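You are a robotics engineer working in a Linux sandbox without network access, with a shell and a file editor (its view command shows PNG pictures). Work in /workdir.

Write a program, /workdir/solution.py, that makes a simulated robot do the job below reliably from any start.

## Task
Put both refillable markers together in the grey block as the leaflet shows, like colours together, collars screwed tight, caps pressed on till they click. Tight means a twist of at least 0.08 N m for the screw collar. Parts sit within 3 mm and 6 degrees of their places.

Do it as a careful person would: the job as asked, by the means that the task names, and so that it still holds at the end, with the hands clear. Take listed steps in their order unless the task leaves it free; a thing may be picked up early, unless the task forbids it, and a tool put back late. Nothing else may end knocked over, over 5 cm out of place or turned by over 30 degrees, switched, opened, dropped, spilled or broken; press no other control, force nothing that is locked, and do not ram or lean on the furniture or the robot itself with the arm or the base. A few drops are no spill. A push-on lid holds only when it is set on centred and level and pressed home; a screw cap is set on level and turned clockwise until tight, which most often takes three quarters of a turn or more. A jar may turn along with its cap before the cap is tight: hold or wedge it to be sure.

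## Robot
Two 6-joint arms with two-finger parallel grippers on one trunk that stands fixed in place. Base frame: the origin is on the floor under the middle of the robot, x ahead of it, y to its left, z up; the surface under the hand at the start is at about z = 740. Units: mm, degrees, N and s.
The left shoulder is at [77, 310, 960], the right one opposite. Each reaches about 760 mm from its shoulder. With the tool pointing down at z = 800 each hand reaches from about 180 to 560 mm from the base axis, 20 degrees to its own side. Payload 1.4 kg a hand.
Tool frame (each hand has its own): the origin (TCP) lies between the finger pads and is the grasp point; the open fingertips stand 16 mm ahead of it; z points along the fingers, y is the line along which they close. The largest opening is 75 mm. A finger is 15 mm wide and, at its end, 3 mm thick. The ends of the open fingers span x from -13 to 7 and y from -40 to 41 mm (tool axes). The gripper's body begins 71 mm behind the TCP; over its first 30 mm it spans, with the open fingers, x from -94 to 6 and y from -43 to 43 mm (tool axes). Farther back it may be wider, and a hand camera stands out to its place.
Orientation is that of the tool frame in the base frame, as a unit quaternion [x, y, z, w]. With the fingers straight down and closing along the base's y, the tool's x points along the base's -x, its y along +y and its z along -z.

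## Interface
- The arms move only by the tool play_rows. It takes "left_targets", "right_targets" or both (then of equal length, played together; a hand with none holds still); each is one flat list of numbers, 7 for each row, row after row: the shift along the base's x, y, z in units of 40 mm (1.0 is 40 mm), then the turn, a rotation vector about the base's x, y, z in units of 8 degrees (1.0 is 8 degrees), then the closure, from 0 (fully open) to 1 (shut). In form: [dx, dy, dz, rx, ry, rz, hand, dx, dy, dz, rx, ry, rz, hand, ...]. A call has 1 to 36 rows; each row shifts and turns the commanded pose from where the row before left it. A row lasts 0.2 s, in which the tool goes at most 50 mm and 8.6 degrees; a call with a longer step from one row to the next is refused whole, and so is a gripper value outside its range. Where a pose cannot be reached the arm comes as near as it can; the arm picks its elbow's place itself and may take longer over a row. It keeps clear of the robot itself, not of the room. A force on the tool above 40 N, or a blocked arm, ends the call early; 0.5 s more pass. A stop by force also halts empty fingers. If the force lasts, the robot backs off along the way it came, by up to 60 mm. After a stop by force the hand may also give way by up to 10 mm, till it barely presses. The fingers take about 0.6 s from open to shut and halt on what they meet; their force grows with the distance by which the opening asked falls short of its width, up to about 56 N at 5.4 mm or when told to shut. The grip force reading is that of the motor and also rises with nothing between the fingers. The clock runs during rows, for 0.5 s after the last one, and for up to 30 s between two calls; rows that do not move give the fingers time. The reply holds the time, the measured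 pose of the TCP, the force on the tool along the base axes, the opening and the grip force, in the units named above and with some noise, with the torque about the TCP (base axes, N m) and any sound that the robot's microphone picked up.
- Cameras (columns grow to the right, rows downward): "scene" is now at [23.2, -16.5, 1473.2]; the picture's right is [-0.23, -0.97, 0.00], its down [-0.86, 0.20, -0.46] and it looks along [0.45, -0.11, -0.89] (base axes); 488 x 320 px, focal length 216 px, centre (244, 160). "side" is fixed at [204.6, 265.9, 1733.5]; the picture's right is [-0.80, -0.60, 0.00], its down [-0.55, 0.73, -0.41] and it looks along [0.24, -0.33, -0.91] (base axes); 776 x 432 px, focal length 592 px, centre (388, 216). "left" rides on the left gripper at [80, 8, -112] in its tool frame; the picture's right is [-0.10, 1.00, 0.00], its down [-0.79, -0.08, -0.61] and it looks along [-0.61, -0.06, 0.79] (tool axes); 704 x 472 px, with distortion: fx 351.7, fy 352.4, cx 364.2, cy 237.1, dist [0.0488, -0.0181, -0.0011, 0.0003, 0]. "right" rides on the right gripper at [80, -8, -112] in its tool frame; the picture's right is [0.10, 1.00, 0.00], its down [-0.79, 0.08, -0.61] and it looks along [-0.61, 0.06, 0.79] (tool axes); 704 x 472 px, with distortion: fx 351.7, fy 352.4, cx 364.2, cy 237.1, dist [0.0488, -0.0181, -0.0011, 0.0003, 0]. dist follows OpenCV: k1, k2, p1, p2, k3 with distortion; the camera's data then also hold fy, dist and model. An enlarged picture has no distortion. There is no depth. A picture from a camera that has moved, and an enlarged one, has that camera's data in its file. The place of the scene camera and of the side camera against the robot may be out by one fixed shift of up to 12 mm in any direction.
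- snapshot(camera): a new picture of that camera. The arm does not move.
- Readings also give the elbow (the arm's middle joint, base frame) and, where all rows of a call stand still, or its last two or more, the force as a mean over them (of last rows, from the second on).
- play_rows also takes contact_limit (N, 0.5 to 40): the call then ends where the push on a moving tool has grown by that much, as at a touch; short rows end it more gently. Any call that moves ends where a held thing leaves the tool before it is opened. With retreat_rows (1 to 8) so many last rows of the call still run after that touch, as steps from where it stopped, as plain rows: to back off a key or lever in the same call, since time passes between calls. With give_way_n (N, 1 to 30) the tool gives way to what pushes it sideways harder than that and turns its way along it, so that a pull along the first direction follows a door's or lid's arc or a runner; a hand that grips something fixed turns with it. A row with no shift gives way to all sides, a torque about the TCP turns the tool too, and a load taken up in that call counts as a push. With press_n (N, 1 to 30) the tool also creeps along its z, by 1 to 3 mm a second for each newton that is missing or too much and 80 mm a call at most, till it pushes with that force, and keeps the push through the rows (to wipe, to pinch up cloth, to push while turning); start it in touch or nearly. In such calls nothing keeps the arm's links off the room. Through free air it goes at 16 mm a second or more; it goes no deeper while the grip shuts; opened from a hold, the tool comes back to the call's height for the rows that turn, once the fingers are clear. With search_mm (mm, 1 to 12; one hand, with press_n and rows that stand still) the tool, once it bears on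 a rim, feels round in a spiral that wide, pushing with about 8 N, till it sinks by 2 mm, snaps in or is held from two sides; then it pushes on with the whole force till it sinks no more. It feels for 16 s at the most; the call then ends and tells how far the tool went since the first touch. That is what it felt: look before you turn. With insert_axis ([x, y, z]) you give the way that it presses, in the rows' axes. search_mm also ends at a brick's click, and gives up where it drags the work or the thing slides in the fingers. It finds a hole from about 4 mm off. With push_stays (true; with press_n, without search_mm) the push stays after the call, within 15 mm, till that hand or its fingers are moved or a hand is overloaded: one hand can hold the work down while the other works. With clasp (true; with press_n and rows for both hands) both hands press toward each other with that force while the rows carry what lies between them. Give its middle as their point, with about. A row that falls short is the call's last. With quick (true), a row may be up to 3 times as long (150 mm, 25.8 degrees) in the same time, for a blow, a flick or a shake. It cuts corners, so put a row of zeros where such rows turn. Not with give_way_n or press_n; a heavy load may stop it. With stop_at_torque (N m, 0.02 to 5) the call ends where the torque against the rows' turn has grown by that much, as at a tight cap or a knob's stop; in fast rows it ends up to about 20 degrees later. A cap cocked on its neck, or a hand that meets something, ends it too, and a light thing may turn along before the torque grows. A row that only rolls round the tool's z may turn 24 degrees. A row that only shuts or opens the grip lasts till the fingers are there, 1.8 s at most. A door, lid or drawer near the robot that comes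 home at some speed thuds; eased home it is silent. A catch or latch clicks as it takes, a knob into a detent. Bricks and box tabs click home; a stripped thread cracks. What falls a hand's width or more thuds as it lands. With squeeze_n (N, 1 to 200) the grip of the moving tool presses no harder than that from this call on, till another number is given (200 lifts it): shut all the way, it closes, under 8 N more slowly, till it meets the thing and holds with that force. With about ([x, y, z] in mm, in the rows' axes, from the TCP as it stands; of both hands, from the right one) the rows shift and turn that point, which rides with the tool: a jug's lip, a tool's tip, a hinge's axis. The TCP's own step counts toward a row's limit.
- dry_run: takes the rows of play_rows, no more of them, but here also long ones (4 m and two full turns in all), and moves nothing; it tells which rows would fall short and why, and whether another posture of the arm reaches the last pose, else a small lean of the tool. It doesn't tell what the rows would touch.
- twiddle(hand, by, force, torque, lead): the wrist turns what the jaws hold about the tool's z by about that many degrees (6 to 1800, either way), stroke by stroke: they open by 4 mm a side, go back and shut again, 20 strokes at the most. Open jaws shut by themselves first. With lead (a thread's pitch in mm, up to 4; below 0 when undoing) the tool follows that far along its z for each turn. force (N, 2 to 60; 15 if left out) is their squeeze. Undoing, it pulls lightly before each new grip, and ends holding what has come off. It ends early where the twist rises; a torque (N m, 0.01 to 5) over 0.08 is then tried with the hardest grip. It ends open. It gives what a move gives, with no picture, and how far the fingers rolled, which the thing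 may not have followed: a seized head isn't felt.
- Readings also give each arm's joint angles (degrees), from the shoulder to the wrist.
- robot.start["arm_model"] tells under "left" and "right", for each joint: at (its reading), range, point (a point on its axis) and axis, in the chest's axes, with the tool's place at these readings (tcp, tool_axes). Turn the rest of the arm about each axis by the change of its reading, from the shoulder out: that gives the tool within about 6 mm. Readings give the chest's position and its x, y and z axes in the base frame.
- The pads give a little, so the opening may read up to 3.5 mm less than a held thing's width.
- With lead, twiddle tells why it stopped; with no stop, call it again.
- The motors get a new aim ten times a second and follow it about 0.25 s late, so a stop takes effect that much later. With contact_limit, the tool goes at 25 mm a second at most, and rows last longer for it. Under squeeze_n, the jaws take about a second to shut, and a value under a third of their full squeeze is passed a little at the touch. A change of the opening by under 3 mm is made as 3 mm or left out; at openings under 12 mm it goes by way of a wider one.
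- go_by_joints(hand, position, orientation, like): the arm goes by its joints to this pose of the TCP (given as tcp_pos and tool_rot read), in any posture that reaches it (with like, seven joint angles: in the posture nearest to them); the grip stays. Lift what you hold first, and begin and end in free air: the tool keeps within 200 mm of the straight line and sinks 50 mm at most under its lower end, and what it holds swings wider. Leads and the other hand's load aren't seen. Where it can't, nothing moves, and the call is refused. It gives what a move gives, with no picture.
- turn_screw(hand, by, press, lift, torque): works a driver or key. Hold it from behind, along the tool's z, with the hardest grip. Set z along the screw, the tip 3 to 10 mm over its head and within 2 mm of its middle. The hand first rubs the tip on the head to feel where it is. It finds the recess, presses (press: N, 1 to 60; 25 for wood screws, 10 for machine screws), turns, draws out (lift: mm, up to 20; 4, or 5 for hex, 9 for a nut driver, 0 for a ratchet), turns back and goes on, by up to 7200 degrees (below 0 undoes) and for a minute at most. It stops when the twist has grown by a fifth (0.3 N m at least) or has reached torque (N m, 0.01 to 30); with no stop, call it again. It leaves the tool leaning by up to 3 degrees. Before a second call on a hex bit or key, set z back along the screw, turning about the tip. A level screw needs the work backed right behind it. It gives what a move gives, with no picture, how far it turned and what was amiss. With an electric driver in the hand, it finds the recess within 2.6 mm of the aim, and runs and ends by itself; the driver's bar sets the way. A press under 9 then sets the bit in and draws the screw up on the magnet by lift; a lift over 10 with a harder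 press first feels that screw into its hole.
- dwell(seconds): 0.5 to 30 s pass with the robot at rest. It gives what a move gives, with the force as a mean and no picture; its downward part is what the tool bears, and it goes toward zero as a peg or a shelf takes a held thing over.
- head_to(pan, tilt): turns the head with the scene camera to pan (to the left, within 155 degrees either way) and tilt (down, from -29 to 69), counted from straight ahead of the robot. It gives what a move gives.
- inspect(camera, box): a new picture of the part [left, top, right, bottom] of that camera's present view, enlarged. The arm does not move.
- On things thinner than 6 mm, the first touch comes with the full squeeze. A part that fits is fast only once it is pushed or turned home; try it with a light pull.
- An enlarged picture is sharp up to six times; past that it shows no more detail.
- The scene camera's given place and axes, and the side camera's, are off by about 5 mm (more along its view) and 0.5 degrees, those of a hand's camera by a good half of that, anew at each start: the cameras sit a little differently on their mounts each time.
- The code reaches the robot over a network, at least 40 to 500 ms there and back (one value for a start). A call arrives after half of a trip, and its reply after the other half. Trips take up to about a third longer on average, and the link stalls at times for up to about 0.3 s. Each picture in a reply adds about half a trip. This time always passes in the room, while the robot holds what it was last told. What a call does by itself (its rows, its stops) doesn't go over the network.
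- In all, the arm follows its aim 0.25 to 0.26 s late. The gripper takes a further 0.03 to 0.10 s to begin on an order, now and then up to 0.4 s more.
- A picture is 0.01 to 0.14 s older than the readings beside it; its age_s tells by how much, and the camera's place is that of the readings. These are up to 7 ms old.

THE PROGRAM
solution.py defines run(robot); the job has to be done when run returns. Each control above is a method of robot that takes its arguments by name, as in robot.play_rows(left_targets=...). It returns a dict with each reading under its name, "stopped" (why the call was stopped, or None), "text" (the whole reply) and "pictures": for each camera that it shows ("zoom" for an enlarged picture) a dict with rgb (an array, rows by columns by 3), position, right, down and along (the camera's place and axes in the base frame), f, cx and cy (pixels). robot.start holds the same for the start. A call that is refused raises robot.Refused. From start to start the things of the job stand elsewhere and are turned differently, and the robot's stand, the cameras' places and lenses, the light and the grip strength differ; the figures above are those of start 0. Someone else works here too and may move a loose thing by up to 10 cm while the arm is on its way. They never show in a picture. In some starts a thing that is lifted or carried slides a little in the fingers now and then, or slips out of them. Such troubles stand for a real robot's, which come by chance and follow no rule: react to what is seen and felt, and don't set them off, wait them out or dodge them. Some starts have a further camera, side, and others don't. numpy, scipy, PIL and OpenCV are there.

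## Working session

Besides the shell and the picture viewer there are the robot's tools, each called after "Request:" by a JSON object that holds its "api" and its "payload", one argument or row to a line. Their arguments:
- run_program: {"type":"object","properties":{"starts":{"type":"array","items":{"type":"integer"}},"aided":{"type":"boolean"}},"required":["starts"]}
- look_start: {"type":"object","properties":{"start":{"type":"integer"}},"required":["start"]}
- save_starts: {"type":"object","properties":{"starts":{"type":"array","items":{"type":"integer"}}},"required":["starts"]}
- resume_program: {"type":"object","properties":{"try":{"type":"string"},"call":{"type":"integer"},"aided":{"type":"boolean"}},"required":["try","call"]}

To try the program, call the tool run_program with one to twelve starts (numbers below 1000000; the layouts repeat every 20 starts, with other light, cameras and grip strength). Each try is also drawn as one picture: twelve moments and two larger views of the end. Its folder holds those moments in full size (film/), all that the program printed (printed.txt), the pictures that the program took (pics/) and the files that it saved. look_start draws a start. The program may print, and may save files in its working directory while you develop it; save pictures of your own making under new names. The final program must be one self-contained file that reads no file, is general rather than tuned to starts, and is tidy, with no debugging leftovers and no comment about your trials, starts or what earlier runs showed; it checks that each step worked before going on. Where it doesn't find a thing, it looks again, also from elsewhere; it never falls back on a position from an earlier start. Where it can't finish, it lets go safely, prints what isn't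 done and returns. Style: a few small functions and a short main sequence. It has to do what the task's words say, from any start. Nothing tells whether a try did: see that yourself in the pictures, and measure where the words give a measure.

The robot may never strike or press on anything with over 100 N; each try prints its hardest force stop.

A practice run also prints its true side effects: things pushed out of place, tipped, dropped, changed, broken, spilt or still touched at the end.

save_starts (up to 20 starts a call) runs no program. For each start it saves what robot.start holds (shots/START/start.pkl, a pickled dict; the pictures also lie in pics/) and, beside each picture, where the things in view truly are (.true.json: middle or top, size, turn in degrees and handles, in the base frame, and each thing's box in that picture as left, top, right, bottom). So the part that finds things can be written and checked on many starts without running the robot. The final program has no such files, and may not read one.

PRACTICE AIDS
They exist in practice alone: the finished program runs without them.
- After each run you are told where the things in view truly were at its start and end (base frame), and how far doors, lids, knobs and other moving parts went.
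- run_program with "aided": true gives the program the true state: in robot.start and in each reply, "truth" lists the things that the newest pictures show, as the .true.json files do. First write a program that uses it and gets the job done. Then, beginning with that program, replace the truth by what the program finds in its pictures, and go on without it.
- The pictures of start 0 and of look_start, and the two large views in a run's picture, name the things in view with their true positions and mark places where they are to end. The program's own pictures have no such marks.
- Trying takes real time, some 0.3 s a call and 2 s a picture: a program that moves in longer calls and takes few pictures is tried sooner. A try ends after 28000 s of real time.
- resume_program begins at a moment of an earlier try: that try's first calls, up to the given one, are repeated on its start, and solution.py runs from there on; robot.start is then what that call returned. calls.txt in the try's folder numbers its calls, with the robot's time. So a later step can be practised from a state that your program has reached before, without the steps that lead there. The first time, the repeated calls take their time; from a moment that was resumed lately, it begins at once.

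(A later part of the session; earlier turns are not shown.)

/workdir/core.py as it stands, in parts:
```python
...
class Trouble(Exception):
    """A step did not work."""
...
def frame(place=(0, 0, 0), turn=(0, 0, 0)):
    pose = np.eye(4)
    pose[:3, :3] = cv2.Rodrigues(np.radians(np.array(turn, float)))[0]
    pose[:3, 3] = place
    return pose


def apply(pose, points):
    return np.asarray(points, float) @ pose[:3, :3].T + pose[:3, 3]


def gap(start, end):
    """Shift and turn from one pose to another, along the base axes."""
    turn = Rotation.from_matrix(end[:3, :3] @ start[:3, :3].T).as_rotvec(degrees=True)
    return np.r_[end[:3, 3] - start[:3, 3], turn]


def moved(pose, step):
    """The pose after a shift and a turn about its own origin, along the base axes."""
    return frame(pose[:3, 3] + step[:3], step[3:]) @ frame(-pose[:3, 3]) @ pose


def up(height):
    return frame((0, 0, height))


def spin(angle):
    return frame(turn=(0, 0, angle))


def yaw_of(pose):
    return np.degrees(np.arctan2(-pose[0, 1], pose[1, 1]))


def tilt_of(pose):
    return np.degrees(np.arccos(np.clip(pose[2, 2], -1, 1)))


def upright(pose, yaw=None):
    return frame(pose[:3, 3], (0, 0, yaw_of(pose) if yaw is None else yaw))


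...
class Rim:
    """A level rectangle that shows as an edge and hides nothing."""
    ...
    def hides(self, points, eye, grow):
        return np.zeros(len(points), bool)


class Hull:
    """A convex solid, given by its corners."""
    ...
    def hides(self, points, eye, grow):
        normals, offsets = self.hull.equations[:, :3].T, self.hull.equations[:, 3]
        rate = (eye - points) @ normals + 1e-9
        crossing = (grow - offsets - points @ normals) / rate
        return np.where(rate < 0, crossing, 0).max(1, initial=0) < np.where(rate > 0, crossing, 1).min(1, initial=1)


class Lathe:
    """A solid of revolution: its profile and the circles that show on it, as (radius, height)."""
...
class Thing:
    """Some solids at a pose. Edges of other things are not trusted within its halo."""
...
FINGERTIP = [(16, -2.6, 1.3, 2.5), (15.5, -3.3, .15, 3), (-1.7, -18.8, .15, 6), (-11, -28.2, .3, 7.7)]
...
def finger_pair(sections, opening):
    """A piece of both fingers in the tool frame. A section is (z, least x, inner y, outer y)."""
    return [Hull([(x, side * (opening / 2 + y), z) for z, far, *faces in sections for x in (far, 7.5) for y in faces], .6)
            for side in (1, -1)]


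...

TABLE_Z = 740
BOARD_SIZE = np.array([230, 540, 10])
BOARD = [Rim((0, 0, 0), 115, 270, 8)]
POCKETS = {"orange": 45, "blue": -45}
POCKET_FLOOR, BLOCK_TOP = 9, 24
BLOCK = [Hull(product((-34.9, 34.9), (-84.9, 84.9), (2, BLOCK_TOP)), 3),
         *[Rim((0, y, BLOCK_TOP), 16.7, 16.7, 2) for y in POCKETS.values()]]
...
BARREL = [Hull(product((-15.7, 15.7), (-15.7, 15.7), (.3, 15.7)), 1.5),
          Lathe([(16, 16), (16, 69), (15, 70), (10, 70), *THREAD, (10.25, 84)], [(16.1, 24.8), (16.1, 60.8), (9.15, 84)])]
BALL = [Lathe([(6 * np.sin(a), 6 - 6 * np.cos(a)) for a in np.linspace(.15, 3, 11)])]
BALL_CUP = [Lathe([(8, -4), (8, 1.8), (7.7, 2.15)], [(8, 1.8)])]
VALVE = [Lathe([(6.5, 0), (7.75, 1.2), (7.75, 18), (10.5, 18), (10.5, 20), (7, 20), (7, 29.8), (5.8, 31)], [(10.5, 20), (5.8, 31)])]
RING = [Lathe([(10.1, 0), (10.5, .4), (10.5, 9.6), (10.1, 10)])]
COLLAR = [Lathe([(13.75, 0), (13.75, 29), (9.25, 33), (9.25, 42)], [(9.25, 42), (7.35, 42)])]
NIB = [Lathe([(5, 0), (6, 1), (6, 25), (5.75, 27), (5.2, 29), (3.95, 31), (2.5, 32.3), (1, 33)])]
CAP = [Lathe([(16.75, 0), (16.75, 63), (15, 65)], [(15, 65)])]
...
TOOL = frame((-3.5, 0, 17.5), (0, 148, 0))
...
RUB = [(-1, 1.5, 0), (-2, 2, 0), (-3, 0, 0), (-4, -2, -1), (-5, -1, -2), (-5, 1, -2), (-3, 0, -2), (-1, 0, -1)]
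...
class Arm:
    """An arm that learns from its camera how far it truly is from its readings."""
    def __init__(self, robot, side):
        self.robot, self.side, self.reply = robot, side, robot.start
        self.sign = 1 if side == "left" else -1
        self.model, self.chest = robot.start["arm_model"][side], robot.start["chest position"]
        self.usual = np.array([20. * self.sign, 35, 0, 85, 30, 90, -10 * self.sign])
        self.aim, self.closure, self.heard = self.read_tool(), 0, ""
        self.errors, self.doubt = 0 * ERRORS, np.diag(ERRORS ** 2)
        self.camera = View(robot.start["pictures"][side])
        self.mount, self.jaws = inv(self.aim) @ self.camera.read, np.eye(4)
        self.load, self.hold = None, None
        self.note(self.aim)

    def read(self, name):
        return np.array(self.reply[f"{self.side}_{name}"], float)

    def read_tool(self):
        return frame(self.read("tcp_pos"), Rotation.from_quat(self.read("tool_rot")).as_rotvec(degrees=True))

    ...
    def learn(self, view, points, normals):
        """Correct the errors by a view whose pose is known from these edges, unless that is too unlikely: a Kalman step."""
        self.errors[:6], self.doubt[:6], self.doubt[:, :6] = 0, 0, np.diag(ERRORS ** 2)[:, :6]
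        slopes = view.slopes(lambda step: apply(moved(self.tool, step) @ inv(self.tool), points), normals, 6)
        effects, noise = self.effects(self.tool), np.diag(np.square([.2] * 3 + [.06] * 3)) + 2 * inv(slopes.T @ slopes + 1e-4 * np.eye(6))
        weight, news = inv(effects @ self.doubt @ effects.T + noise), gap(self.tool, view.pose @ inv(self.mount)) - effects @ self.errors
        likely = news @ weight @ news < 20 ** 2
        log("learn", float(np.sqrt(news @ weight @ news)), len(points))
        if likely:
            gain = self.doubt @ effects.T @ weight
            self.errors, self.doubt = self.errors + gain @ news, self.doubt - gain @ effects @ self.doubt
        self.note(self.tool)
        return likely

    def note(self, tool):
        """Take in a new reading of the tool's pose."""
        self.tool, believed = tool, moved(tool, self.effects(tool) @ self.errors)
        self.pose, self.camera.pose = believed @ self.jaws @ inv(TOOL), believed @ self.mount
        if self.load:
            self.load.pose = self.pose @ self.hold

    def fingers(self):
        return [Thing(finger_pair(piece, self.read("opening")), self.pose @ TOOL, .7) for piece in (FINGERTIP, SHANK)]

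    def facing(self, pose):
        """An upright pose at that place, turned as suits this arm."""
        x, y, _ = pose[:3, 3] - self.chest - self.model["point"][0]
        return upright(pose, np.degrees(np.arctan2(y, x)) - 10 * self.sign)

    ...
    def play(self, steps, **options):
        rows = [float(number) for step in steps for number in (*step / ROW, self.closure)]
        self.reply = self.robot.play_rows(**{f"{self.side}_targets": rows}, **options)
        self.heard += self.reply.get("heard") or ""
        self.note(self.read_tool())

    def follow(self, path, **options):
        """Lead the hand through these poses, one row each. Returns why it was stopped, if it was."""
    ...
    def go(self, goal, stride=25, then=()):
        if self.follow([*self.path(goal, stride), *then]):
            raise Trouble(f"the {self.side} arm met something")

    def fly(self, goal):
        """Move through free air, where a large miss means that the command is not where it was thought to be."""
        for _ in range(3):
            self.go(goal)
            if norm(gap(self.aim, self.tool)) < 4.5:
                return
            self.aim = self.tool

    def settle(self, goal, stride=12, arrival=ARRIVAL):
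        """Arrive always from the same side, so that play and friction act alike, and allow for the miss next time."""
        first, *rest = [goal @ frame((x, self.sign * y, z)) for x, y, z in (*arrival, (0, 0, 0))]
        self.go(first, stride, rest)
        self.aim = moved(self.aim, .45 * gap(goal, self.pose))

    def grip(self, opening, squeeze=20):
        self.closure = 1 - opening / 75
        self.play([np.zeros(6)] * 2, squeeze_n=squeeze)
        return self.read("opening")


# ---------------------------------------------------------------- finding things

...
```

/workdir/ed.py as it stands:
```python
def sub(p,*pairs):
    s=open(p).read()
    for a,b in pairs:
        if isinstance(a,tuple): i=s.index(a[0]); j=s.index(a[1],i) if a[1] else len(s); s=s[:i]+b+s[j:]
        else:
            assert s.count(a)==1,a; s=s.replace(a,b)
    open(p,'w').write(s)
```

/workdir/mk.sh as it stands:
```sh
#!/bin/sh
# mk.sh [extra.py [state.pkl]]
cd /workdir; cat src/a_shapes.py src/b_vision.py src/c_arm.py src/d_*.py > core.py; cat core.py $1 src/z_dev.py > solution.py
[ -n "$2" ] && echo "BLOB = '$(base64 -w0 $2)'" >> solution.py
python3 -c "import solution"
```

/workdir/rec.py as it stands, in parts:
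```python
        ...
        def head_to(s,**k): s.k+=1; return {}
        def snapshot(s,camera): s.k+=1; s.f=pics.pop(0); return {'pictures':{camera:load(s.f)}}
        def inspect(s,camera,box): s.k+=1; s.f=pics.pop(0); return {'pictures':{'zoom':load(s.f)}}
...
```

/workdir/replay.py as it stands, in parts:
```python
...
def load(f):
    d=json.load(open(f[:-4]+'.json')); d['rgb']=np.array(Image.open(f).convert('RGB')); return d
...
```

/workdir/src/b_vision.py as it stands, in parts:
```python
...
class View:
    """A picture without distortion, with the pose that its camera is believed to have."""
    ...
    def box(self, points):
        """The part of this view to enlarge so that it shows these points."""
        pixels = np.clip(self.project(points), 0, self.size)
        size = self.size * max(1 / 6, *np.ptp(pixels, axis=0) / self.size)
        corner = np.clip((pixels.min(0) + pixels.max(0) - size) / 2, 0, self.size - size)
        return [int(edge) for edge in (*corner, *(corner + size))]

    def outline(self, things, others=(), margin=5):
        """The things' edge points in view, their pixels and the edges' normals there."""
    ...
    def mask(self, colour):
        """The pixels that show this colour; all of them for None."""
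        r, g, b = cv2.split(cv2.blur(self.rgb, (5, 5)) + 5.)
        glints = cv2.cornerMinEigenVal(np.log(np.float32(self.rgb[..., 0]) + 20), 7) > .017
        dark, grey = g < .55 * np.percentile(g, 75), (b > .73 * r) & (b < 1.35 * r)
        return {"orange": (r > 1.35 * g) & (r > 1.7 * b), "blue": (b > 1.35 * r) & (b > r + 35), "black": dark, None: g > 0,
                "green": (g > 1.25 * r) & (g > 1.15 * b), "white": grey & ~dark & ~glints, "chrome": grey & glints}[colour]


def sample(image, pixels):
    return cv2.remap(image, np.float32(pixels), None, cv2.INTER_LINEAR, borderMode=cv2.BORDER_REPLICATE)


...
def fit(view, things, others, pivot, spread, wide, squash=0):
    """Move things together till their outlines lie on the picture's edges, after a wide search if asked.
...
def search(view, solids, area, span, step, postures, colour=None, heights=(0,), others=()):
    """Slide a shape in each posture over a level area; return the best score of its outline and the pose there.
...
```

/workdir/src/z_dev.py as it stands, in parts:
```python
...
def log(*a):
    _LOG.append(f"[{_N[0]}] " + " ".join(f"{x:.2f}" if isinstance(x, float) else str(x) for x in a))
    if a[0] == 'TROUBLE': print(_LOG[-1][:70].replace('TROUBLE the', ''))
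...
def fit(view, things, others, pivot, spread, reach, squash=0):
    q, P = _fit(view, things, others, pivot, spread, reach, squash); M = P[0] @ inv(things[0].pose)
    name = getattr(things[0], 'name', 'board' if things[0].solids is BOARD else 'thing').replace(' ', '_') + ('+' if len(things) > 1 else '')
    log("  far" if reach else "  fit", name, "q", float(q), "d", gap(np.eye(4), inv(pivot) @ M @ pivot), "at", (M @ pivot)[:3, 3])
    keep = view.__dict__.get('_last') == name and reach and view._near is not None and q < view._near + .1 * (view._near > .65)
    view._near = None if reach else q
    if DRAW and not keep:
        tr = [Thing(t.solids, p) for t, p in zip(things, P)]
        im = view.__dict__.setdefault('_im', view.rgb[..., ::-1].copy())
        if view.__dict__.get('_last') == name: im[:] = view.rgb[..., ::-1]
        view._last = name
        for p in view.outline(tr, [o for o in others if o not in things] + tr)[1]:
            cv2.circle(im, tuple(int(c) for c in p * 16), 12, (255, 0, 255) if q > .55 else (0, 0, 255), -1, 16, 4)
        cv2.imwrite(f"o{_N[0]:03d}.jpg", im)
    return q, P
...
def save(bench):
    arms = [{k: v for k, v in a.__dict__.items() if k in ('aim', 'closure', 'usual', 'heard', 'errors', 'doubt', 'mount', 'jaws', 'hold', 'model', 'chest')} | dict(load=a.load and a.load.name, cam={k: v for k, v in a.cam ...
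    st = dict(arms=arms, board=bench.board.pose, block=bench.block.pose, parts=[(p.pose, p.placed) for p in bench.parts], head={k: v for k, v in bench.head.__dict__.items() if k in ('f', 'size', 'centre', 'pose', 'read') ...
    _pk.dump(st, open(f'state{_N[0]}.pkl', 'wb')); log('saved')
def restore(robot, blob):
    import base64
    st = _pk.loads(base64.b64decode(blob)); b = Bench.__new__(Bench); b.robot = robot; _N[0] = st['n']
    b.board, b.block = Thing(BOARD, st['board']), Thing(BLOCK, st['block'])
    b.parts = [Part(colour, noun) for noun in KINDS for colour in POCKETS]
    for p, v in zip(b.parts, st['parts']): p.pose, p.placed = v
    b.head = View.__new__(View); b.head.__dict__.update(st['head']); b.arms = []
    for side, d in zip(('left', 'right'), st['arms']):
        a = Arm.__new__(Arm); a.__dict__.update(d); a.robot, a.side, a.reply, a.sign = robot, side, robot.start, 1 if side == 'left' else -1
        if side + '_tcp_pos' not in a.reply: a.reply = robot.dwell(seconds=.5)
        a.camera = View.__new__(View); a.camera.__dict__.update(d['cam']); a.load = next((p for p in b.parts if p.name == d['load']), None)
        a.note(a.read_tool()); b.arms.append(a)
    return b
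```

View /workdir/pics/m.png

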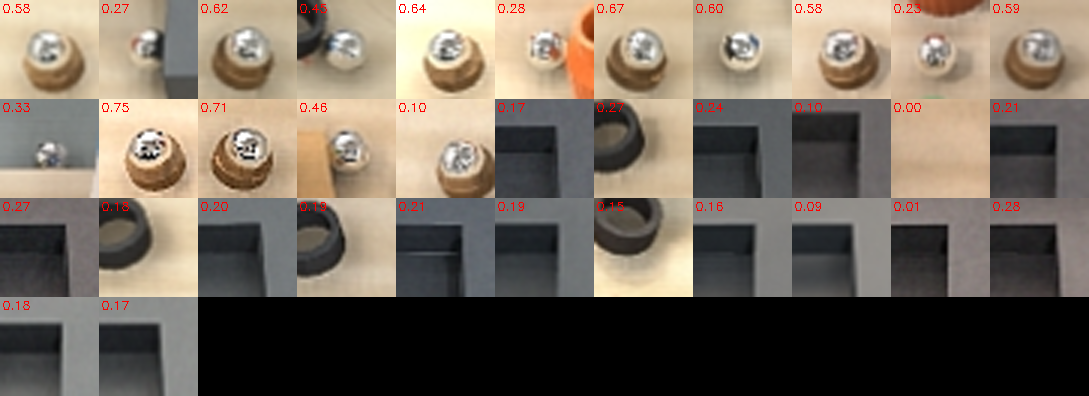

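```bash
cd /workdir && python3 - <<'EOF'
from ed import sub
sub('src/a_shapes.py',
("BALL = [Lathe([(6 * np.sin(a), 6 - 6 * np.cos(a)) for a in np.linspace(.15, 3, 11)])]\n",
 "BALL, BALL_GLINT = [[Lathe([(r * np.sin(a), 6 - r * np.cos(a)) for a in np.linspace(.15, 3, 11)])] for r in (6, 4.5)]\n"),
(("BOARD_SIZE =","POCKETS ="),"HALF_BOARD, HALF_BLOCK = (115, 270), (34.9, 84.9)\nBOARD = [Rim((0, 0, 0), *HALF_BOARD, 8)]\n"),
("TABLE_Z = 740\n","TABLE_Z, BOARD_TOP = 740, 10\n"),
("Hull(product((-34.9, 34.9), (-84.9, 84.9), (2, BLOCK_TOP)), 3)","Hull(product(*np.outer(HALF_BLOCK, (-1, 1)), (2, BLOCK_TOP)), 3)"))
sub('src/b_vision.py',
("        dark, grey = g < .55 * np.percentile(g, 75), (b > .73 * r) & (b < 1.35 * r)\n","        shade, grey = g / np.percentile(g, 75), (b > .73 * r) & (b < 1.35 * r)\n"),
(('        return {"orange"','def sample('),'''        return {"orange": (r > 1.35 * g) & (r > 1.7 * b), "blue": (b > 1.35 * r) & (b > r + 35),
                "green": (g > 1.25 * r) & (g > 1.15 * b), "black": shade < .55, "white": grey & ~glints & (shade > .55),
                "chrome": grey & glints & (shade > .4), None: g > 0}[colour]


'''))
sub('src/c_arm.py',
("likely = news @ weight @ news < 20 ** 2","likely = news @ weight @ news < 13 ** 2"),
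('''            raise Trouble(f"the {self.side} arm met something")
''','''            raise Trouble(f"the {self.side} arm was stopped")
        if self.load and not self.holds(self.load):
            raise Trouble(f"the {self.load.name} has slipped")
'''),
('''        self.play([np.zeros(6)] * 2, squeeze_n=squeeze)
        return self.read("opening")
''','''        self.play([np.zeros(6)] * 2, squeeze_n=squeeze)

    def holds(self, part):
        return self.read("opening") > part.kind.width / 2 and self.read("grasp_force") > .8
'''))
EOF
cat > src/d_task.py <<'EOF'


# ---------------------------------------------------------------- finding things

# For each kind of part, in the leaflet's order: its size, the height and force at which it is held, by how many
# percent that flattens it, and the heights in the marker at which its foot enters and is let go.
Kind = namedtuple("Kind", "solids width height hold squeeze squash mouth seat")
KINDS = {
    "barrel": Kind(BARREL, 32, 84, 45, 20, 0, BLOCK_TOP - POCKET_FLOOR, 0),
    "ball": Kind(BALL, 12, 12, 3.3, 10, 0, 86, 84),
    "valve": Kind(VALVE, 14, 31, 22.6, 15, 0, 84, 66),
    "ring": Kind(RING, 21, 10, 1.8, 3, 10, 97, 86),
    "collar": Kind(COLLAR, 27.5, 42, 10, 25, 0, 96, 79),
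    "nib": Kind(NIB, 12, 33, 18, 10, 10, 112, 97),
    "cap": Kind(CAP, 33.5, 65, 25, 20, 0, 130, 72),
}
# How each is told from afar, the plainest first: its outline, its colour if that is not its marker's,
# the heights at which the colour shows, and the least score.
LOOKS = {
    "cap": (CAP, None, (10, 30, 50), .55),
    "collar": (COLLAR, None, (8, 20, 35), .52),
    "barrel": (BARREL, None, (75,), .47),
    "ring": (RING, "black", (2, 11), .55),
    "valve": (VALVE, "green", (15, 25), .29),
    "ball": (BALL_GLINT, "chrome", (4, 6, 8), .3),
    "nib": (NIB, "white", (13, 20, 27), .42),
}
RACK = [Lathe([(13, 0), (13, 10)])]
SHOULDER, PITCH = 70, 3
GOOD = .55


class Part(Thing):
    def __init__(self, colour, noun):
        self.colour, self.noun, self.name, self.kind = colour, noun, f"{colour} {noun}", KINDS[noun]
        self.radius, self.twist = self.kind.solids[-1].r.max(), 8 * (noun == "barrel")
        self.on_side = frame((-self.kind.height / 2, 0, self.radius), (0, 90, 0))
        self.placed, self.done, self.missed_at = False, False, []
        super().__init__(self.kind.solids)

    def surround(self, margin):
        return around(self.pose, self.kind.width / 2 + margin + 3, -margin, self.kind.height + margin)

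    def lies(self):
        return tilt_of(self.pose) > 45


def around(pose, radius, low, high):
    return apply(pose, [(radius * np.cos(a), radius * np.sin(a), z) for a in np.arange(8) * np.pi / 4 for z in (low, high)])


def level(things, height):
    """Stand things upright about a point on the first one's axis: a tilt that a picture gives them is the camera's."""
    pivot = things[0].pose @ up(height)
    for thing in things:
        thing.pose = upright(pivot) @ inv(pivot) @ thing.pose


def refine(view, things, others, pivot, spread, squash=0, least=GOOD):
    """Move the things to where the view shows them: close by, unless they match clearly better within the full spread."""
    match, poses = fit(view, things, others, pivot, np.divide(spread, 4), False, squash)
    margin = .1 / len(things) * (match > .65)
    if match + margin < .93:
        farther = fit(view, things, others, pivot, spread, True, squash)
        if farther[0] > match + margin:
            match, poses = farther
    if match > least:
        for thing, pose in zip(things, poses):
            thing.pose = pose
    return match


class Bench:
    """Where everything is."""

    def __init__(self, robot):
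        self.robot, self.head = robot, None
        self.arms = {"orange": Arm(robot, "left"), "blue": Arm(robot, "right")}
        self.board, self.block = Thing(BOARD), Thing(BLOCK)
        self.parts = [Part(colour, noun) for noun in KINDS for colour in POCKETS]

    def things(self, but=None):
        return [thing for thing in (self.block, *self.parts) if thing.pose is not None and thing is not but]

    def marker(self, colour, but=None):
        return [part for part in self.parts if part.placed and part.colour == colour and part is not but]

    def seat(self, part):
        """The foot of the marker that the part belongs to."""
        marker = self.marker(part.colour, but=part)
        return marker[0].pose if marker else self.block.pose @ frame((0, POCKETS[part.colour], POCKET_FLOOR))

    def look(self, points):
        return View(self.robot.inspect(camera="scene", box=self.head.box(points))["pictures"]["zoom"], self.head.pose)

    def find_board(self):
        for pan, tilt in ((0, 55), (15, 48), (-15, 62)):
            self.robot.head_to(pan=pan, tilt=tilt)
            self.head = View(self.robot.snapshot(camera="scene")["pictures"]["scene"])
            area, turns = frame((480, 0, TABLE_Z + BOARD_TOP)), [spin(yaw) for yaw in range(-90, 90, 2)]
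            self.board.pose = self.block.pose = search(self.head, BOARD, area, (200, 240), 8, turns)[1]
            view = self.look(around(self.board.pose, 300, 0, 0))
            for _ in range(2):
                match = refine(view, [self.board, self.block], [], self.board.pose, [10, 10, 20, 2, 2, 3])
            if match > .7:
                self.head.pose = upright(self.board.pose) @ inv(self.board.pose) @ self.head.pose
                self.board.pose = self.block.pose = upright(self.board.pose)
                return
        raise Trouble("the board with the block is not to be seen")

    def ground(self, point, ray):
        """Where a ray through this point first meets block, board or table."""
        for height, half in ((BLOCK_TOP, HALF_BLOCK), (0, HALF_BOARD), (-BOARD_TOP, np.inf)):
            met = point + ray * (self.board.pose[2, 3] + height - point[2]) / ray[2]
            if all(abs(apply(inv(self.board.pose), met)[:2]) < half):
                return met

    def spot(self, view, part, area):
        """Search an area for a loose part, standing or else lying. Tells whether it is there."""
        solids, colour, heights, least = LOOKS[part.noun]
        clues = colour or part.colour, heights, self.things(but=part)[1:] + part.missed_at
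        standing = [spin(yaw) for yaw in (range(-40, 50, 10) if part.twist else [0])]
        score, pose = search(view, solids, area, (130, 170), 1.5, standing, *clues)
        if score < max(least, .42) and part.kind.height > part.kind.width:
            lying = [spin(yaw) @ part.on_side for yaw in range(0, 360, 10)]
            score, pose = max((score, pose), search(view, solids, area, (130, 170), 1.5, lying, *clues), key=lambda find: find[0])
        foot = np.r_[apply(pose, (0, 0, part.kind.height / 2))[:2], area[2, 3]]
        pose = frame(self.ground(foot, foot - view.pose[:3, 3]) - foot) @ pose
        log("survey", part.name, float(score), pose[:3, 3], float(tilt_of(pose)))
        if score > least and (part.pose is None or norm(apply(pose - part.pose, [(0, 0, 0), (0, 0, 20)])) > 11):
            if part.pose is not None: log("TROUBLE", "moved", part.name, gap(part.pose, pose)[:3].round(), round(tilt_of(pose)))
            part.pose = pose
        return score > least

    def find_parts(self, colour):
        """Look for a marker's loose parts from the head and from the hand, ever farther afield. Returns those not found."""
        arm = self.arms[colour]
        missing = [part for noun in LOOKS for part in self.parts if part.name == f"{colour} {noun}" and not part.placed]
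        for x, y, look in product((0, -240), (170, -170), (self.look, arm.look)):
            if missing:
                area = self.board.pose @ frame((x, y * arm.sign, 0))
                view = look(around(area, 140, 0, 80))
                missing = [part for part in missing if not self.spot(view, part, area)]
        return missing

    def sight(self, arm, doubts=(1, 6, 10)):
        """Let the arm learn where it is from how its camera sees block and board, searching ever wider."""
        view, best = arm.look(), 0
        scene = [Thing(thing.solids, thing.pose, 2.5) for thing in (self.board, *self.things(but=arm.load))]
        hand = arm.fingers() + [arm.load] * bool(arm.load)
        for doubt in doubts:
            hiding = scene + [Thing(thing.solids, view.pose @ inv(arm.camera.pose) @ thing.pose, 1) for thing in hand]
            match, poses = fit(view, scene[:2], hiding, self.block.pose, [2 + doubt] * 3 + [.6 + doubt / 6] * 3, doubt > 1)
            if match > best + .03:
                best, view.pose = match, self.board.pose @ inv(poses[0]) @ view.pose
            if best > .9:
                break
        log("sight", float(best), gap(arm.pose, view.pose @ inv(arm.camera.pose) @ arm.pose))
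        return best > .78 and arm.learn(view, *view.outline(scene[:2], hiding)[::2])

    def measure(self, arm, view, things, pivot, spread, squash=0, least=GOOD):
        racks = [Thing(RACK, part.pose, .7) for part in self.parts
                 if part in things and part.noun in ("valve", "nib") and not part.placed and part is not arm.load]
        return refine(view, things, self.things() + racks + arm.fingers(), pivot, spread, squash, least) > least


def see_loose(bench, arm, part, margin):
    view = arm.look(part.surround(margin))
    pivot, spread = part.pose @ up(part.kind.hold), [5, 5, 5, 6, 6, 0] if part.lies() else [5, 5, 4, 1.5, 1.5, part.twist]
    in_cup = part.noun == "ball" and bench.measure(arm, view, [part, Thing(BALL_CUP, part.pose)], pivot, spread, least=.68)
    if not in_cup and not bench.measure(arm, view, [part], pivot, spread):
        part.missed_at = [Thing(part.solids, part.pose)]
        raise Trouble(f"the {part.name} is not where it was")
    if not part.lies():
        level([part], part.kind.hold)


def see_held(bench, arm, view):
    """Measure how the load sits in the fingers. Soft parts show too faintly there to be missed by sight."""
    part, soft = arm.load, arm.load.kind.squash
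    spread = [1, 1, 1 if part.noun == "ring" else 4, 2, 6, 0] if soft else [4, 1, 4, 2, 8, part.twist]
    if part.noun != "ball":
        seen = bench.measure(arm, view, [part], arm.pose @ up(4), spread, soft, .9 if part.noun == "nib" else GOOD)
        if not seen and not soft:
            raise Trouble(f"the {part.name} is not to be seen in the fingers")
    arm.hold = inv(arm.pose) @ part.pose
    log('hold', gap(np.eye(4), arm.hold @ up(part.kind.hold)))


def see_joint(bench, arm, part):
    """Measure a part and its marker in one picture. Returns the height of the part's foot in the marker."""
    below = bench.marker(part.colour, but=part)
    if not below:
        bench.sight(arm)
    mouth = bench.seat(part) @ up(min(84, part.kind.mouth))
    view = arm.look(np.vstack([around(mouth, 26, -45, 0), part.surround(8)]))
    if part is arm.load:
        see_held(bench, arm, view)
    if below and not bench.measure(arm, view, bench.marker(part.colour), mouth, [4, 4, 3, 1.5, 1.5, 0, 3 * part.placed]):
        raise Trouble(f"the {part.colour} marker is not where it was")
    spread = [4, 4, .3, 1, 1, part.twist] if part.noun in ("barrel", "ring") else [.5, .5, 2, 2, 2, 0]
    if part.placed and not bench.measure(arm, view, [part], part.pose @ up(part.kind.height / 2), spread):
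        raise Trouble(f"the {part.name} is not in its seat")
    if below:
        level(bench.marker(part.colour), 84)
    log("joint", part.name, gap(np.eye(4), inv(bench.seat(part)) @ part.pose))
    return (inv(bench.seat(part)) @ part.pose)[2, 3]


# ---------------------------------------------------------------- handling

def travel(bench, arm, goal):
    """Rise over everything on the board and go to above the goal."""
    tops = [part.surround(0)[:, 2].max() for part in bench.things(but=arm.load)[1:]]
    height = max(tops, default=TABLE_Z + 150) + 15 + (arm.pose[2, 3] - arm.load.surround(0)[:, 2].min() if arm.load else 0)
    for pose in (arm.pose, goal):
        arm.fly(up(max(0, height - pose[2, 3])) @ pose)


def rest(bench, arm):
    travel(bench, arm, frame((330, 330 * arm.sign, TABLE_Z + 200)))


def find_fingers(arm):
    """Measure where the fingers are against the hand's camera, over one background after another."""
    best = GOOD
    for place in ((280, 200, 110), (340, 130, 110), (330, 300, 150)):
        arm.fly(frame(np.multiply(place, (1, arm.sign, 1)) + (0, 0, TABLE_Z), (0, 30, 0)))
        view = arm.look(apply(arm.pose @ TOOL, list(product((-25, 15), (-52, 52), (-10, 22)))))
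        tips, shanks = arm.fingers()
        for _ in range(3):
            match = refine(view, [tips], [shanks], tips.pose, [4, 4, 4, .3, .3, .3])
            shanks.pose = tips.pose
        if match > best:
            best, arm.jaws = match, arm.jaws @ inv(arm.pose @ TOOL) @ tips.pose
            arm.note(arm.tool)
        if best > .8:
            return


def calibrate(bench, arm):
    find_fingers(arm)
    arm.closure, seen = .8, 0
    for x, y, z, pitch in ((-65, 80, 135, 17), (-40, 90, 110, 0), (-130, 90, 110, 0), (-130, 90, 40, 0)):
        arm.fly(arm.facing(bench.block.pose @ frame((x, y * arm.sign, z))) @ frame(turn=(0, pitch, 0)))
        seen += bench.sight(arm, (10, 25, 10, 20, 5)) and bench.sight(arm)
    rest(bench, arm)
    if seen < 2:
        raise Trouble(f"the {arm.side} hand's camera does not find the block")


def grasp_standing(bench, arm, part):
    """The hand's pose for taking a part, turned so that the fingers keep clear and a barrel can be squared with its pocket."""
    def clashes(hand):
        corners = apply(hand @ TOOL, np.vstack([tip.hull.points for tip in finger_pair(FINGERTIP, part.kind.width + 16)]))
        return sum(thing.hides(corners, apply(hand, (0, 0, 1e4)), 2).sum() for thing in bench.things(but=part))

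    hand, seat = arm.facing(part.pose) @ up(part.kind.hold), bench.seat(part)
    askew = (yaw_of(inv(hand) @ part.pose @ inv(seat) @ arm.facing(seat)) + 45) % 90 - 45 if part.twist else 0
    turns = askew - np.clip(askew, -22, 22) + np.array([0, -20, 20, -40, 40])
    return hand if part.placed else min([hand @ spin(turn) for turn in turns], key=clashes)


def grasp_lying(arm, part, lean):
    """The hand's pose for taking a part across its axis, with the fingers leaning that far outward."""
    z = (arm.facing(part.pose) @ frame(turn=(0, 180 - lean, 0)))[:3, 2]
    y = np.cross(z, part.pose[:3, 2])
    y /= np.copysign(norm(y), y @ arm.facing(part.pose)[:3, 1])
    pads = part.pose @ up(max(22, part.kind.hold + 3.5))
    pads[:3, :3] = np.transpose([np.cross(y, z), y, z])
    return pads @ frame((-2, 0, part.radius / 4 - 14)) @ inv(TOOL)


def hover(bench, arm, part, hand):
    arm.closure = 1 - (part.kind.width + 16) / 75
    travel(bench, arm, hand)
    bench.sight(arm)
    arm.settle(up(part.surround(0)[:, 2].max() + 14 - hand[2, 3]) @ hand, 20)


def reach_for(bench, arm, part, hand):
    """Bring the open fingers round a part, steering by the hand's camera."""
    grasp = inv(part.pose) @ hand
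    hover(bench, arm, part, hand)
    for attempt in range(7):
        if part.placed:
            see_joint(bench, arm, part)
        else:
            see_loose(bench, arm, part, 6 if attempt else 14)
        miss = (inv(arm.pose) @ part.pose @ grasp)[:3, 3]
        log("pick", part.name, miss)
        if all(abs(miss) < np.array([1, .8, .6]) * ((2 if part.kind.width > 25 or part.lies() else .8) + .2 * attempt)):
            return
        arm.settle(part.pose @ grasp)
    raise Trouble(f"the fingers do not get to the {part.name}")


def pick(bench, arm, part, lean=None):
    reach_for(bench, arm, part, grasp_lying(arm, part, lean) if part.lies() else grasp_standing(bench, arm, part))
    arm.grip(17.7 if part.noun == "ring" else 0, part.kind.squeeze)
    log("grip", part.name, arm.read("opening"), arm.read("grasp_force"))
    if not arm.holds(part) or arm.read("opening") > (2 * part.radius if part.lies() else part.kind.width) + 1.5:
        raise Trouble(f"the {part.name} was not caught properly")
    arm.load, arm.hold, part.placed = part, inv(arm.pose) @ part.pose, False
    arm.hold[1, 3] -= apply(arm.hold, (0, 0, part.kind.hold))[1]
    arm.go(up(15) @ arm.pose, 4)
    see_held(bench, arm, arm.look(part.surround(12)))


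def release(bench, arm):
    """Open the fingers. Over its marker the load should end in its seat, elsewhere on what is below."""
    part, arm.load = arm.load, None
    arm.grip(part.kind.width + 16)
    part.placed = norm((part.pose - bench.seat(part))[:2, 3]) < 12
    if part.placed:
        part.pose = bench.seat(part) @ up(16 if part.noun == "ball" else part.kind.seat)
    else:
        part.pose[2, 3] = bench.ground(part.pose[:3, 3], np.array([0, 0, 1]))[2] + part.radius * part.lies()


def hand_for(arm, place, posture=np.eye(4), step=.01):
    """The pose of the hand that holds its load in that posture at that place, turned in steps to suit the arm."""
    turn = (yaw_of(arm.facing(place)) - yaw_of(place @ posture @ inv(arm.hold)) + 180) % 360 - 180
    return place @ spin(step * round(turn / step)) @ posture @ inv(arm.hold)


def set_down(bench, arm, near=False, posture=np.eye(4)):
    """Put the load on the bare table in front of the board."""
    x, y = (-240, 160) if near else (-190, 60)
    hand = hand_for(arm, bench.board.pose @ frame((x, y * arm.sign, -BOARD_TOP)), posture)
    travel(bench, arm, hand)
    bench.sight(arm)
    arm.fly(up(25) @ hand)
    bench.sight(arm)
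    arm.go(hand, 4)
    release(bench, arm)


def stand_up(bench, arm, part):
    """Lay a fallen part along the arm's reach, take it again at a slant and swing it upright."""
    pick(bench, arm, part, np.clip((norm(arm.from_shoulder(part.pose)) - 420) / 4, 0, 35))
    forward = arm.hold[0, 2] > 0
    set_down(bench, arm, forward, part.on_side)
    pick(bench, arm, part, -38 if forward else 45)
    set_down(bench, arm, not forward)


def fetch(bench, arm, part):
    bench.find_parts(part.colour)
    part.missed_at = []
    if part.pose is None:
        raise Trouble(f"the {part.name} is not to be found")
    if part.lies():
        stand_up(bench, arm, part)
    pick(bench, arm, part)


# ---------------------------------------------------------------- putting together

def hand_in_marker(bench, arm, place):
    return hand_for(arm, bench.seat(arm.load) @ frame(place), step=90 if arm.load.twist else .01)


def line_up(bench, arm, part, place):
    for attempt in range(8):
        arm.settle(hand_in_marker(bench, arm, place))
        see_joint(bench, arm, part)
        miss = gap(part.pose, hand_in_marker(bench, arm, place) @ arm.hold)
        log("line", part.name, miss)
        if norm(miss[:2]) < (1.7 if part.noun in ("ball", "cap") else .55) + .12 * attempt and abs(miss[2:]).max() < 2.3:
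            return True
    return False


def lower(bench, arm, part, aside):
    """Lower a lined-up part by stages. Tells whether it got to its seat."""
    kind = part.kind
    for height in (*np.arange(kind.mouth - 4.5, kind.seat + 2, -10), kind.seat - 1):
        for way in ((), RUB):
            arm.settle(hand_in_marker(bench, arm, (*aside, height)), 2, way)
            if see_joint(bench, arm, part) < height + 3:
                break
            log("rub", part.name)
        else:
            log("TROUBLE", f"the {part.name} caught", float(height))
            return False
        aside = (0, 0)
    return True


def insert(bench, arm, part):
    """Bring a held part into its marker. It is aimed a little short, since a hand that bears on a rim slides forward."""
    mouth, marker = part.kind.mouth, bench.marker(part.colour)
    offset = (inv(marker[0].pose) @ marker[-1].pose)[:2, 3] if part.noun == "collar" else np.zeros(2)
    travel(bench, arm, hand_in_marker(bench, arm, (0, 0, mouth + 15)))
    bench.sight(arm)
    see_joint(bench, arm, part)
    arm.settle(hand_in_marker(bench, arm, (0, 0, mouth + 6)), 20)
    bench.sight(arm)
    see_joint(bench, arm, part)
    for short in (.3, 1, 0, 1.5, .6):
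        aside = offset - short * arm.pose[:2, 0]
        if line_up(bench, arm, part, (*aside, mouth + 2.5)) and lower(bench, arm, part, aside):
            return
    raise Trouble(f"the {part.name} does not go in")


def screw(bench, arm, collar):
    """Turn the collar stroke by stroke, till it is down and twice running has not given way to 0.2 N m."""
    def hand(turn):
        return arm.facing(collar.pose @ up(collar.kind.hold)) @ spin(10 * arm.sign + turn)

    for turn in (-38, 38):
        arm.go(hand(turn), 6)
        bench.sight(arm)
        see_joint(bench, arm, collar)
    stops = 0
    for _ in range(28):
        arm.go(hand(38), 6)
        arm.grip(0, 15)
        stopped = arm.follow([up(-1.5 - PITCH * a / 360) @ hand(38 - a) for a in np.linspace(0, 76, 14)], stop_at_torque=.2)
        log('stroke', stopped, yaw_of(arm.pose), arm.read('moment'), arm.read('wrist_force'), gap(hand(0), arm.pose))
        stops = stops + 1 if "torque" in (stopped or "") else 0
        arm.grip(41)
        collar.pose = up(0 if stopped else -PITCH / 5) @ collar.pose
        if see_joint(bench, arm, collar) < SHOULDER + .5 * stops and stops >= 2:
            collar.pose = bench.seat(collar) @ up(SHOULDER)
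            return
        if stops >= 4:
            break
    raise Trouble(f"the {collar.name} does not screw home")


def press(bench, arm, cap):
    """Push the cap down till it clicks, leaning back against the arm's drift."""
    arm.settle(arm.facing(cap.pose) @ up(cap.kind.hold))
    arm.grip(0, 35)
    home = aim = arm.pose
    for depth in range(4, 50, 4):
        if arm.clicked or arm.follow([aim @ frame((-.6 * depth, 0, -depth), (0, .2 * depth, 0))] * 2):
            break
        log("press", depth, gap(np.eye(4), inv(home) @ arm.pose), arm.read("wrist_force"), arm.clicked)
        aim = moved(aim, gap(arm.pose, home) * (.6, .6, 0, .6, .6, 0))
    arm.follow([home @ up(-2)])
    arm.grip(cap.kind.width + 12)
    if not arm.clicked or see_joint(bench, arm, cap) > SHOULDER + 2:
        raise Trouble(f"the {cap.name} has not clicked home")


def look_again(bench, arm, part):
    """Come back to a part that should be in its seat. A ball is out of sight there, so it must be nowhere else."""
    if part.noun == "ball":
        part.placed = False
        part.placed = part in bench.find_parts(part.colour)
        return
    hover(bench, arm, part, grasp_standing(bench, arm, part))
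    try:
        see_joint(bench, arm, part)
    except Trouble:
        part.placed = False
        raise
    if part.noun in FASTEN:
        reach_for(bench, arm, part, grasp_standing(bench, arm, part))


def add(bench, arm, part):
    """Add a part to its marker, from wherever it is now."""
    if part.placed:
        look_again(bench, arm, part)
    if not part.placed:
        if not arm.load:
            fetch(bench, arm, part)
        insert(bench, arm, part)
        release(bench, arm)
    if part.noun != "ball" and see_joint(bench, arm, part) > part.kind.seat + 2.5:
        pick(bench, arm, part)
        raise Trouble(f"the {part.name} sat too high")
    part.pose = upright(part.pose)
    if part.noun in FASTEN:
        FASTEN[part.noun](bench, arm, part)


FASTEN = {"collar": screw, "cap": press}


def free_hand(bench, arm, part, keep):
    """Get the hand out of the way, empty unless it is to keep what it still holds."""
    arm.play([np.zeros(6)] * 3)
    if not arm.load:
        arm.grip(part.kind.width + 16)
    elif not arm.holds(part):
        release(bench, arm)
    elif keep and tilt_of(arm.hold) < 15:
        return
    else:
        set_down(bench, arm, tilt_of(arm.pose) > 45, part.on_side if part.lies() else np.eye(4))
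    rest(bench, arm)


def attempt(step, bench, *details):
    """Take a step and tell whether it worked."""
    try:
        step(bench, *details)
    except (Trouble, bench.robot.Refused) as trouble:
        print(f"Trouble: {trouble}")
        log("Trouble", trouble); save(bench)
        return False
    return True


def prepare(bench):
    for arm in bench.arms.values():
        rest(bench, arm)
    bench.find_board()
    for colour in POCKETS:
        bench.find_parts(colour)
    for arm in bench.arms.values():
        calibrate(bench, arm)


def install(bench, part):
    arm = bench.arms[part.colour]
    arm.clicked = False
    for tries in range(1, 7):
        if not part.done:
            part.done = attempt(add, bench, arm, part)
            any(attempt(free_hand, bench, arm, part, tries % 2) for _ in range(3))
    save(bench)


def run(robot):
    bench = Bench(robot)
    if attempt(prepare, bench):
        for part, before in zip(bench.parts, [None] * len(POCKETS) + bench.parts):
            if before is None or before.done:
                install(bench, part)
    left = [part.name for part in bench.parts if not part.done]
    print("Not done: " + ", ".join(left) if left else "Both markers are put together.")
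EOF
python3 - <<'EOF'
from ed import sub
sub('/workdir/src/c_arm.py',
('self.aim, self.closure, self.heard = self.read_tool(), 0, ""','self.aim, self.closure, self.clicked = self.read_tool(), 0, False'),
('        self.heard += self.reply.get("heard") or ""\n','        self.clicked |= any(sound in (self.reply.get("heard") or "") for sound in ("snap", "click"))\n'),
('''    def facing(self, pose):
        """An upright pose at that place, turned as suits this arm."""
        x, y, _ = pose[:3, 3] - self.chest - self.model["point"][0]
''','''    def from_shoulder(self, pose):
        return (pose[:3, 3] - self.chest - self.model["point"][0])[:2]

    def facing(self, pose):
        """An upright pose at that place, turned as suits this arm."""
        x, y = self.from_shoulder(pose)
'''))
sub('/workdir/src/z_dev.py',
("'heard', 'errors'","'clicked', 'errors'"),("for a in bench.arms]","for a in bench.arms.values()]"),
("b.arms = []","b.arms = {}"),("b.arms.append(a)","b.arms['orange' if side == 'left' else 'blue'] = a"),
("p.pose, p.placed = v","p.pose, p.placed, p.done = v"),("(p.pose, p.placed) for","(p.pose, p.placed, p.done) for"),
("q < view._near + .1 * (view._near > .65)","q < view._near + .1 / len(things) * (view._near > .65)"))
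EOF
cd /workdir && ./mk.sh && wc -l core.py; grep -h "press " runs/025*/log.txt | awk '{print $3}' | sort -n | uniq -c | tr '\n' ' '
```

```text
1041 core.py
     12 4      12 8      12 12      12 16       8 20       1 24 
```

```bash
cd /workdir && python3 - <<'EOF'
from ed import sub
sub('src/d_task.py',
("self.on_side = frame((-self.kind.height / 2, 0, self.radius), (0, 90, 0))",'self.on_side = frame((0, 0, self.radius), (0, 81 if noun == "valve" else 90, 0)) @ up(-self.kind.height / 2)'),
("self.things(but=part)[1:] + part.missed_at\n","self.things(but=part)[1:] + part.missed_at[:-1]\n"),
('''        """Search an area for a loose part, standing or else lying. Tells whether it is there."""''','''        """Search an area for a loose part, standing or else lying, but not where the hand has missed it twice."""'''),
("standing = [spin(yaw) for yaw in (range(-40, 50, 10) if part.twist else [0])]",'standing = [spin(yaw) for yaw in range(-40, 50, 10)] if part.twist else [up(3 * (part.noun == "ball"))]'),
(("        if score > least and (part.pose","        return score > least"),'''        if score > least:
            if part.pose is not None and norm(gap(part.pose, pose)[:3]) > 8: log("TROUBLE", "moved", part.name, gap(part.pose, pose)[:3].round(), round(tilt_of(pose)))
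            part.pose = pose
'''),
("[5, 5, 5, 6, 6, 0] if part.lies()","[5, 5, 5, 6, 2, 0] if part.lies()"),
("        part.missed_at = [Thing(part.solids, part.pose)]\n","        part.missed_at.append(Thing(part.solids, part.pose))\n"),
("    bench.find_parts(part.colour)\n    part.missed_at = []\n","    bench.find_parts(part.colour)\n"),
("arm.load, arm.hold, part.placed = part, inv(arm.pose) @ part.pose, False","arm.load, arm.hold, part.placed, part.missed_at = part, inv(arm.pose) @ part.pose, False, []"))
EOF
cat > fin.py <<'EOF'
"""builds the clean solution.py from src/"""
import re
s=''.join(open(f'/workdir/src/{n}.py').read() for n in ('a_shapes','b_vision','c_arm','d_task'))
s=''.join(l for l in s.splitlines(True) if not re.search(r'(?<![\w.])(log|save)\(',l))
open('/workdir/solution.py','w').write(s); compile(s,'s','exec'); print(len(s.splitlines()),'lines, widest',max(map(len,s.splitlines())))
EOF
python3 fin.py; python3 -m pyflakes solution.py 2>&1 | head; ./mk.sh
```

```text
1025 lines, widest 138
python3.13: No module named pyflakes
```

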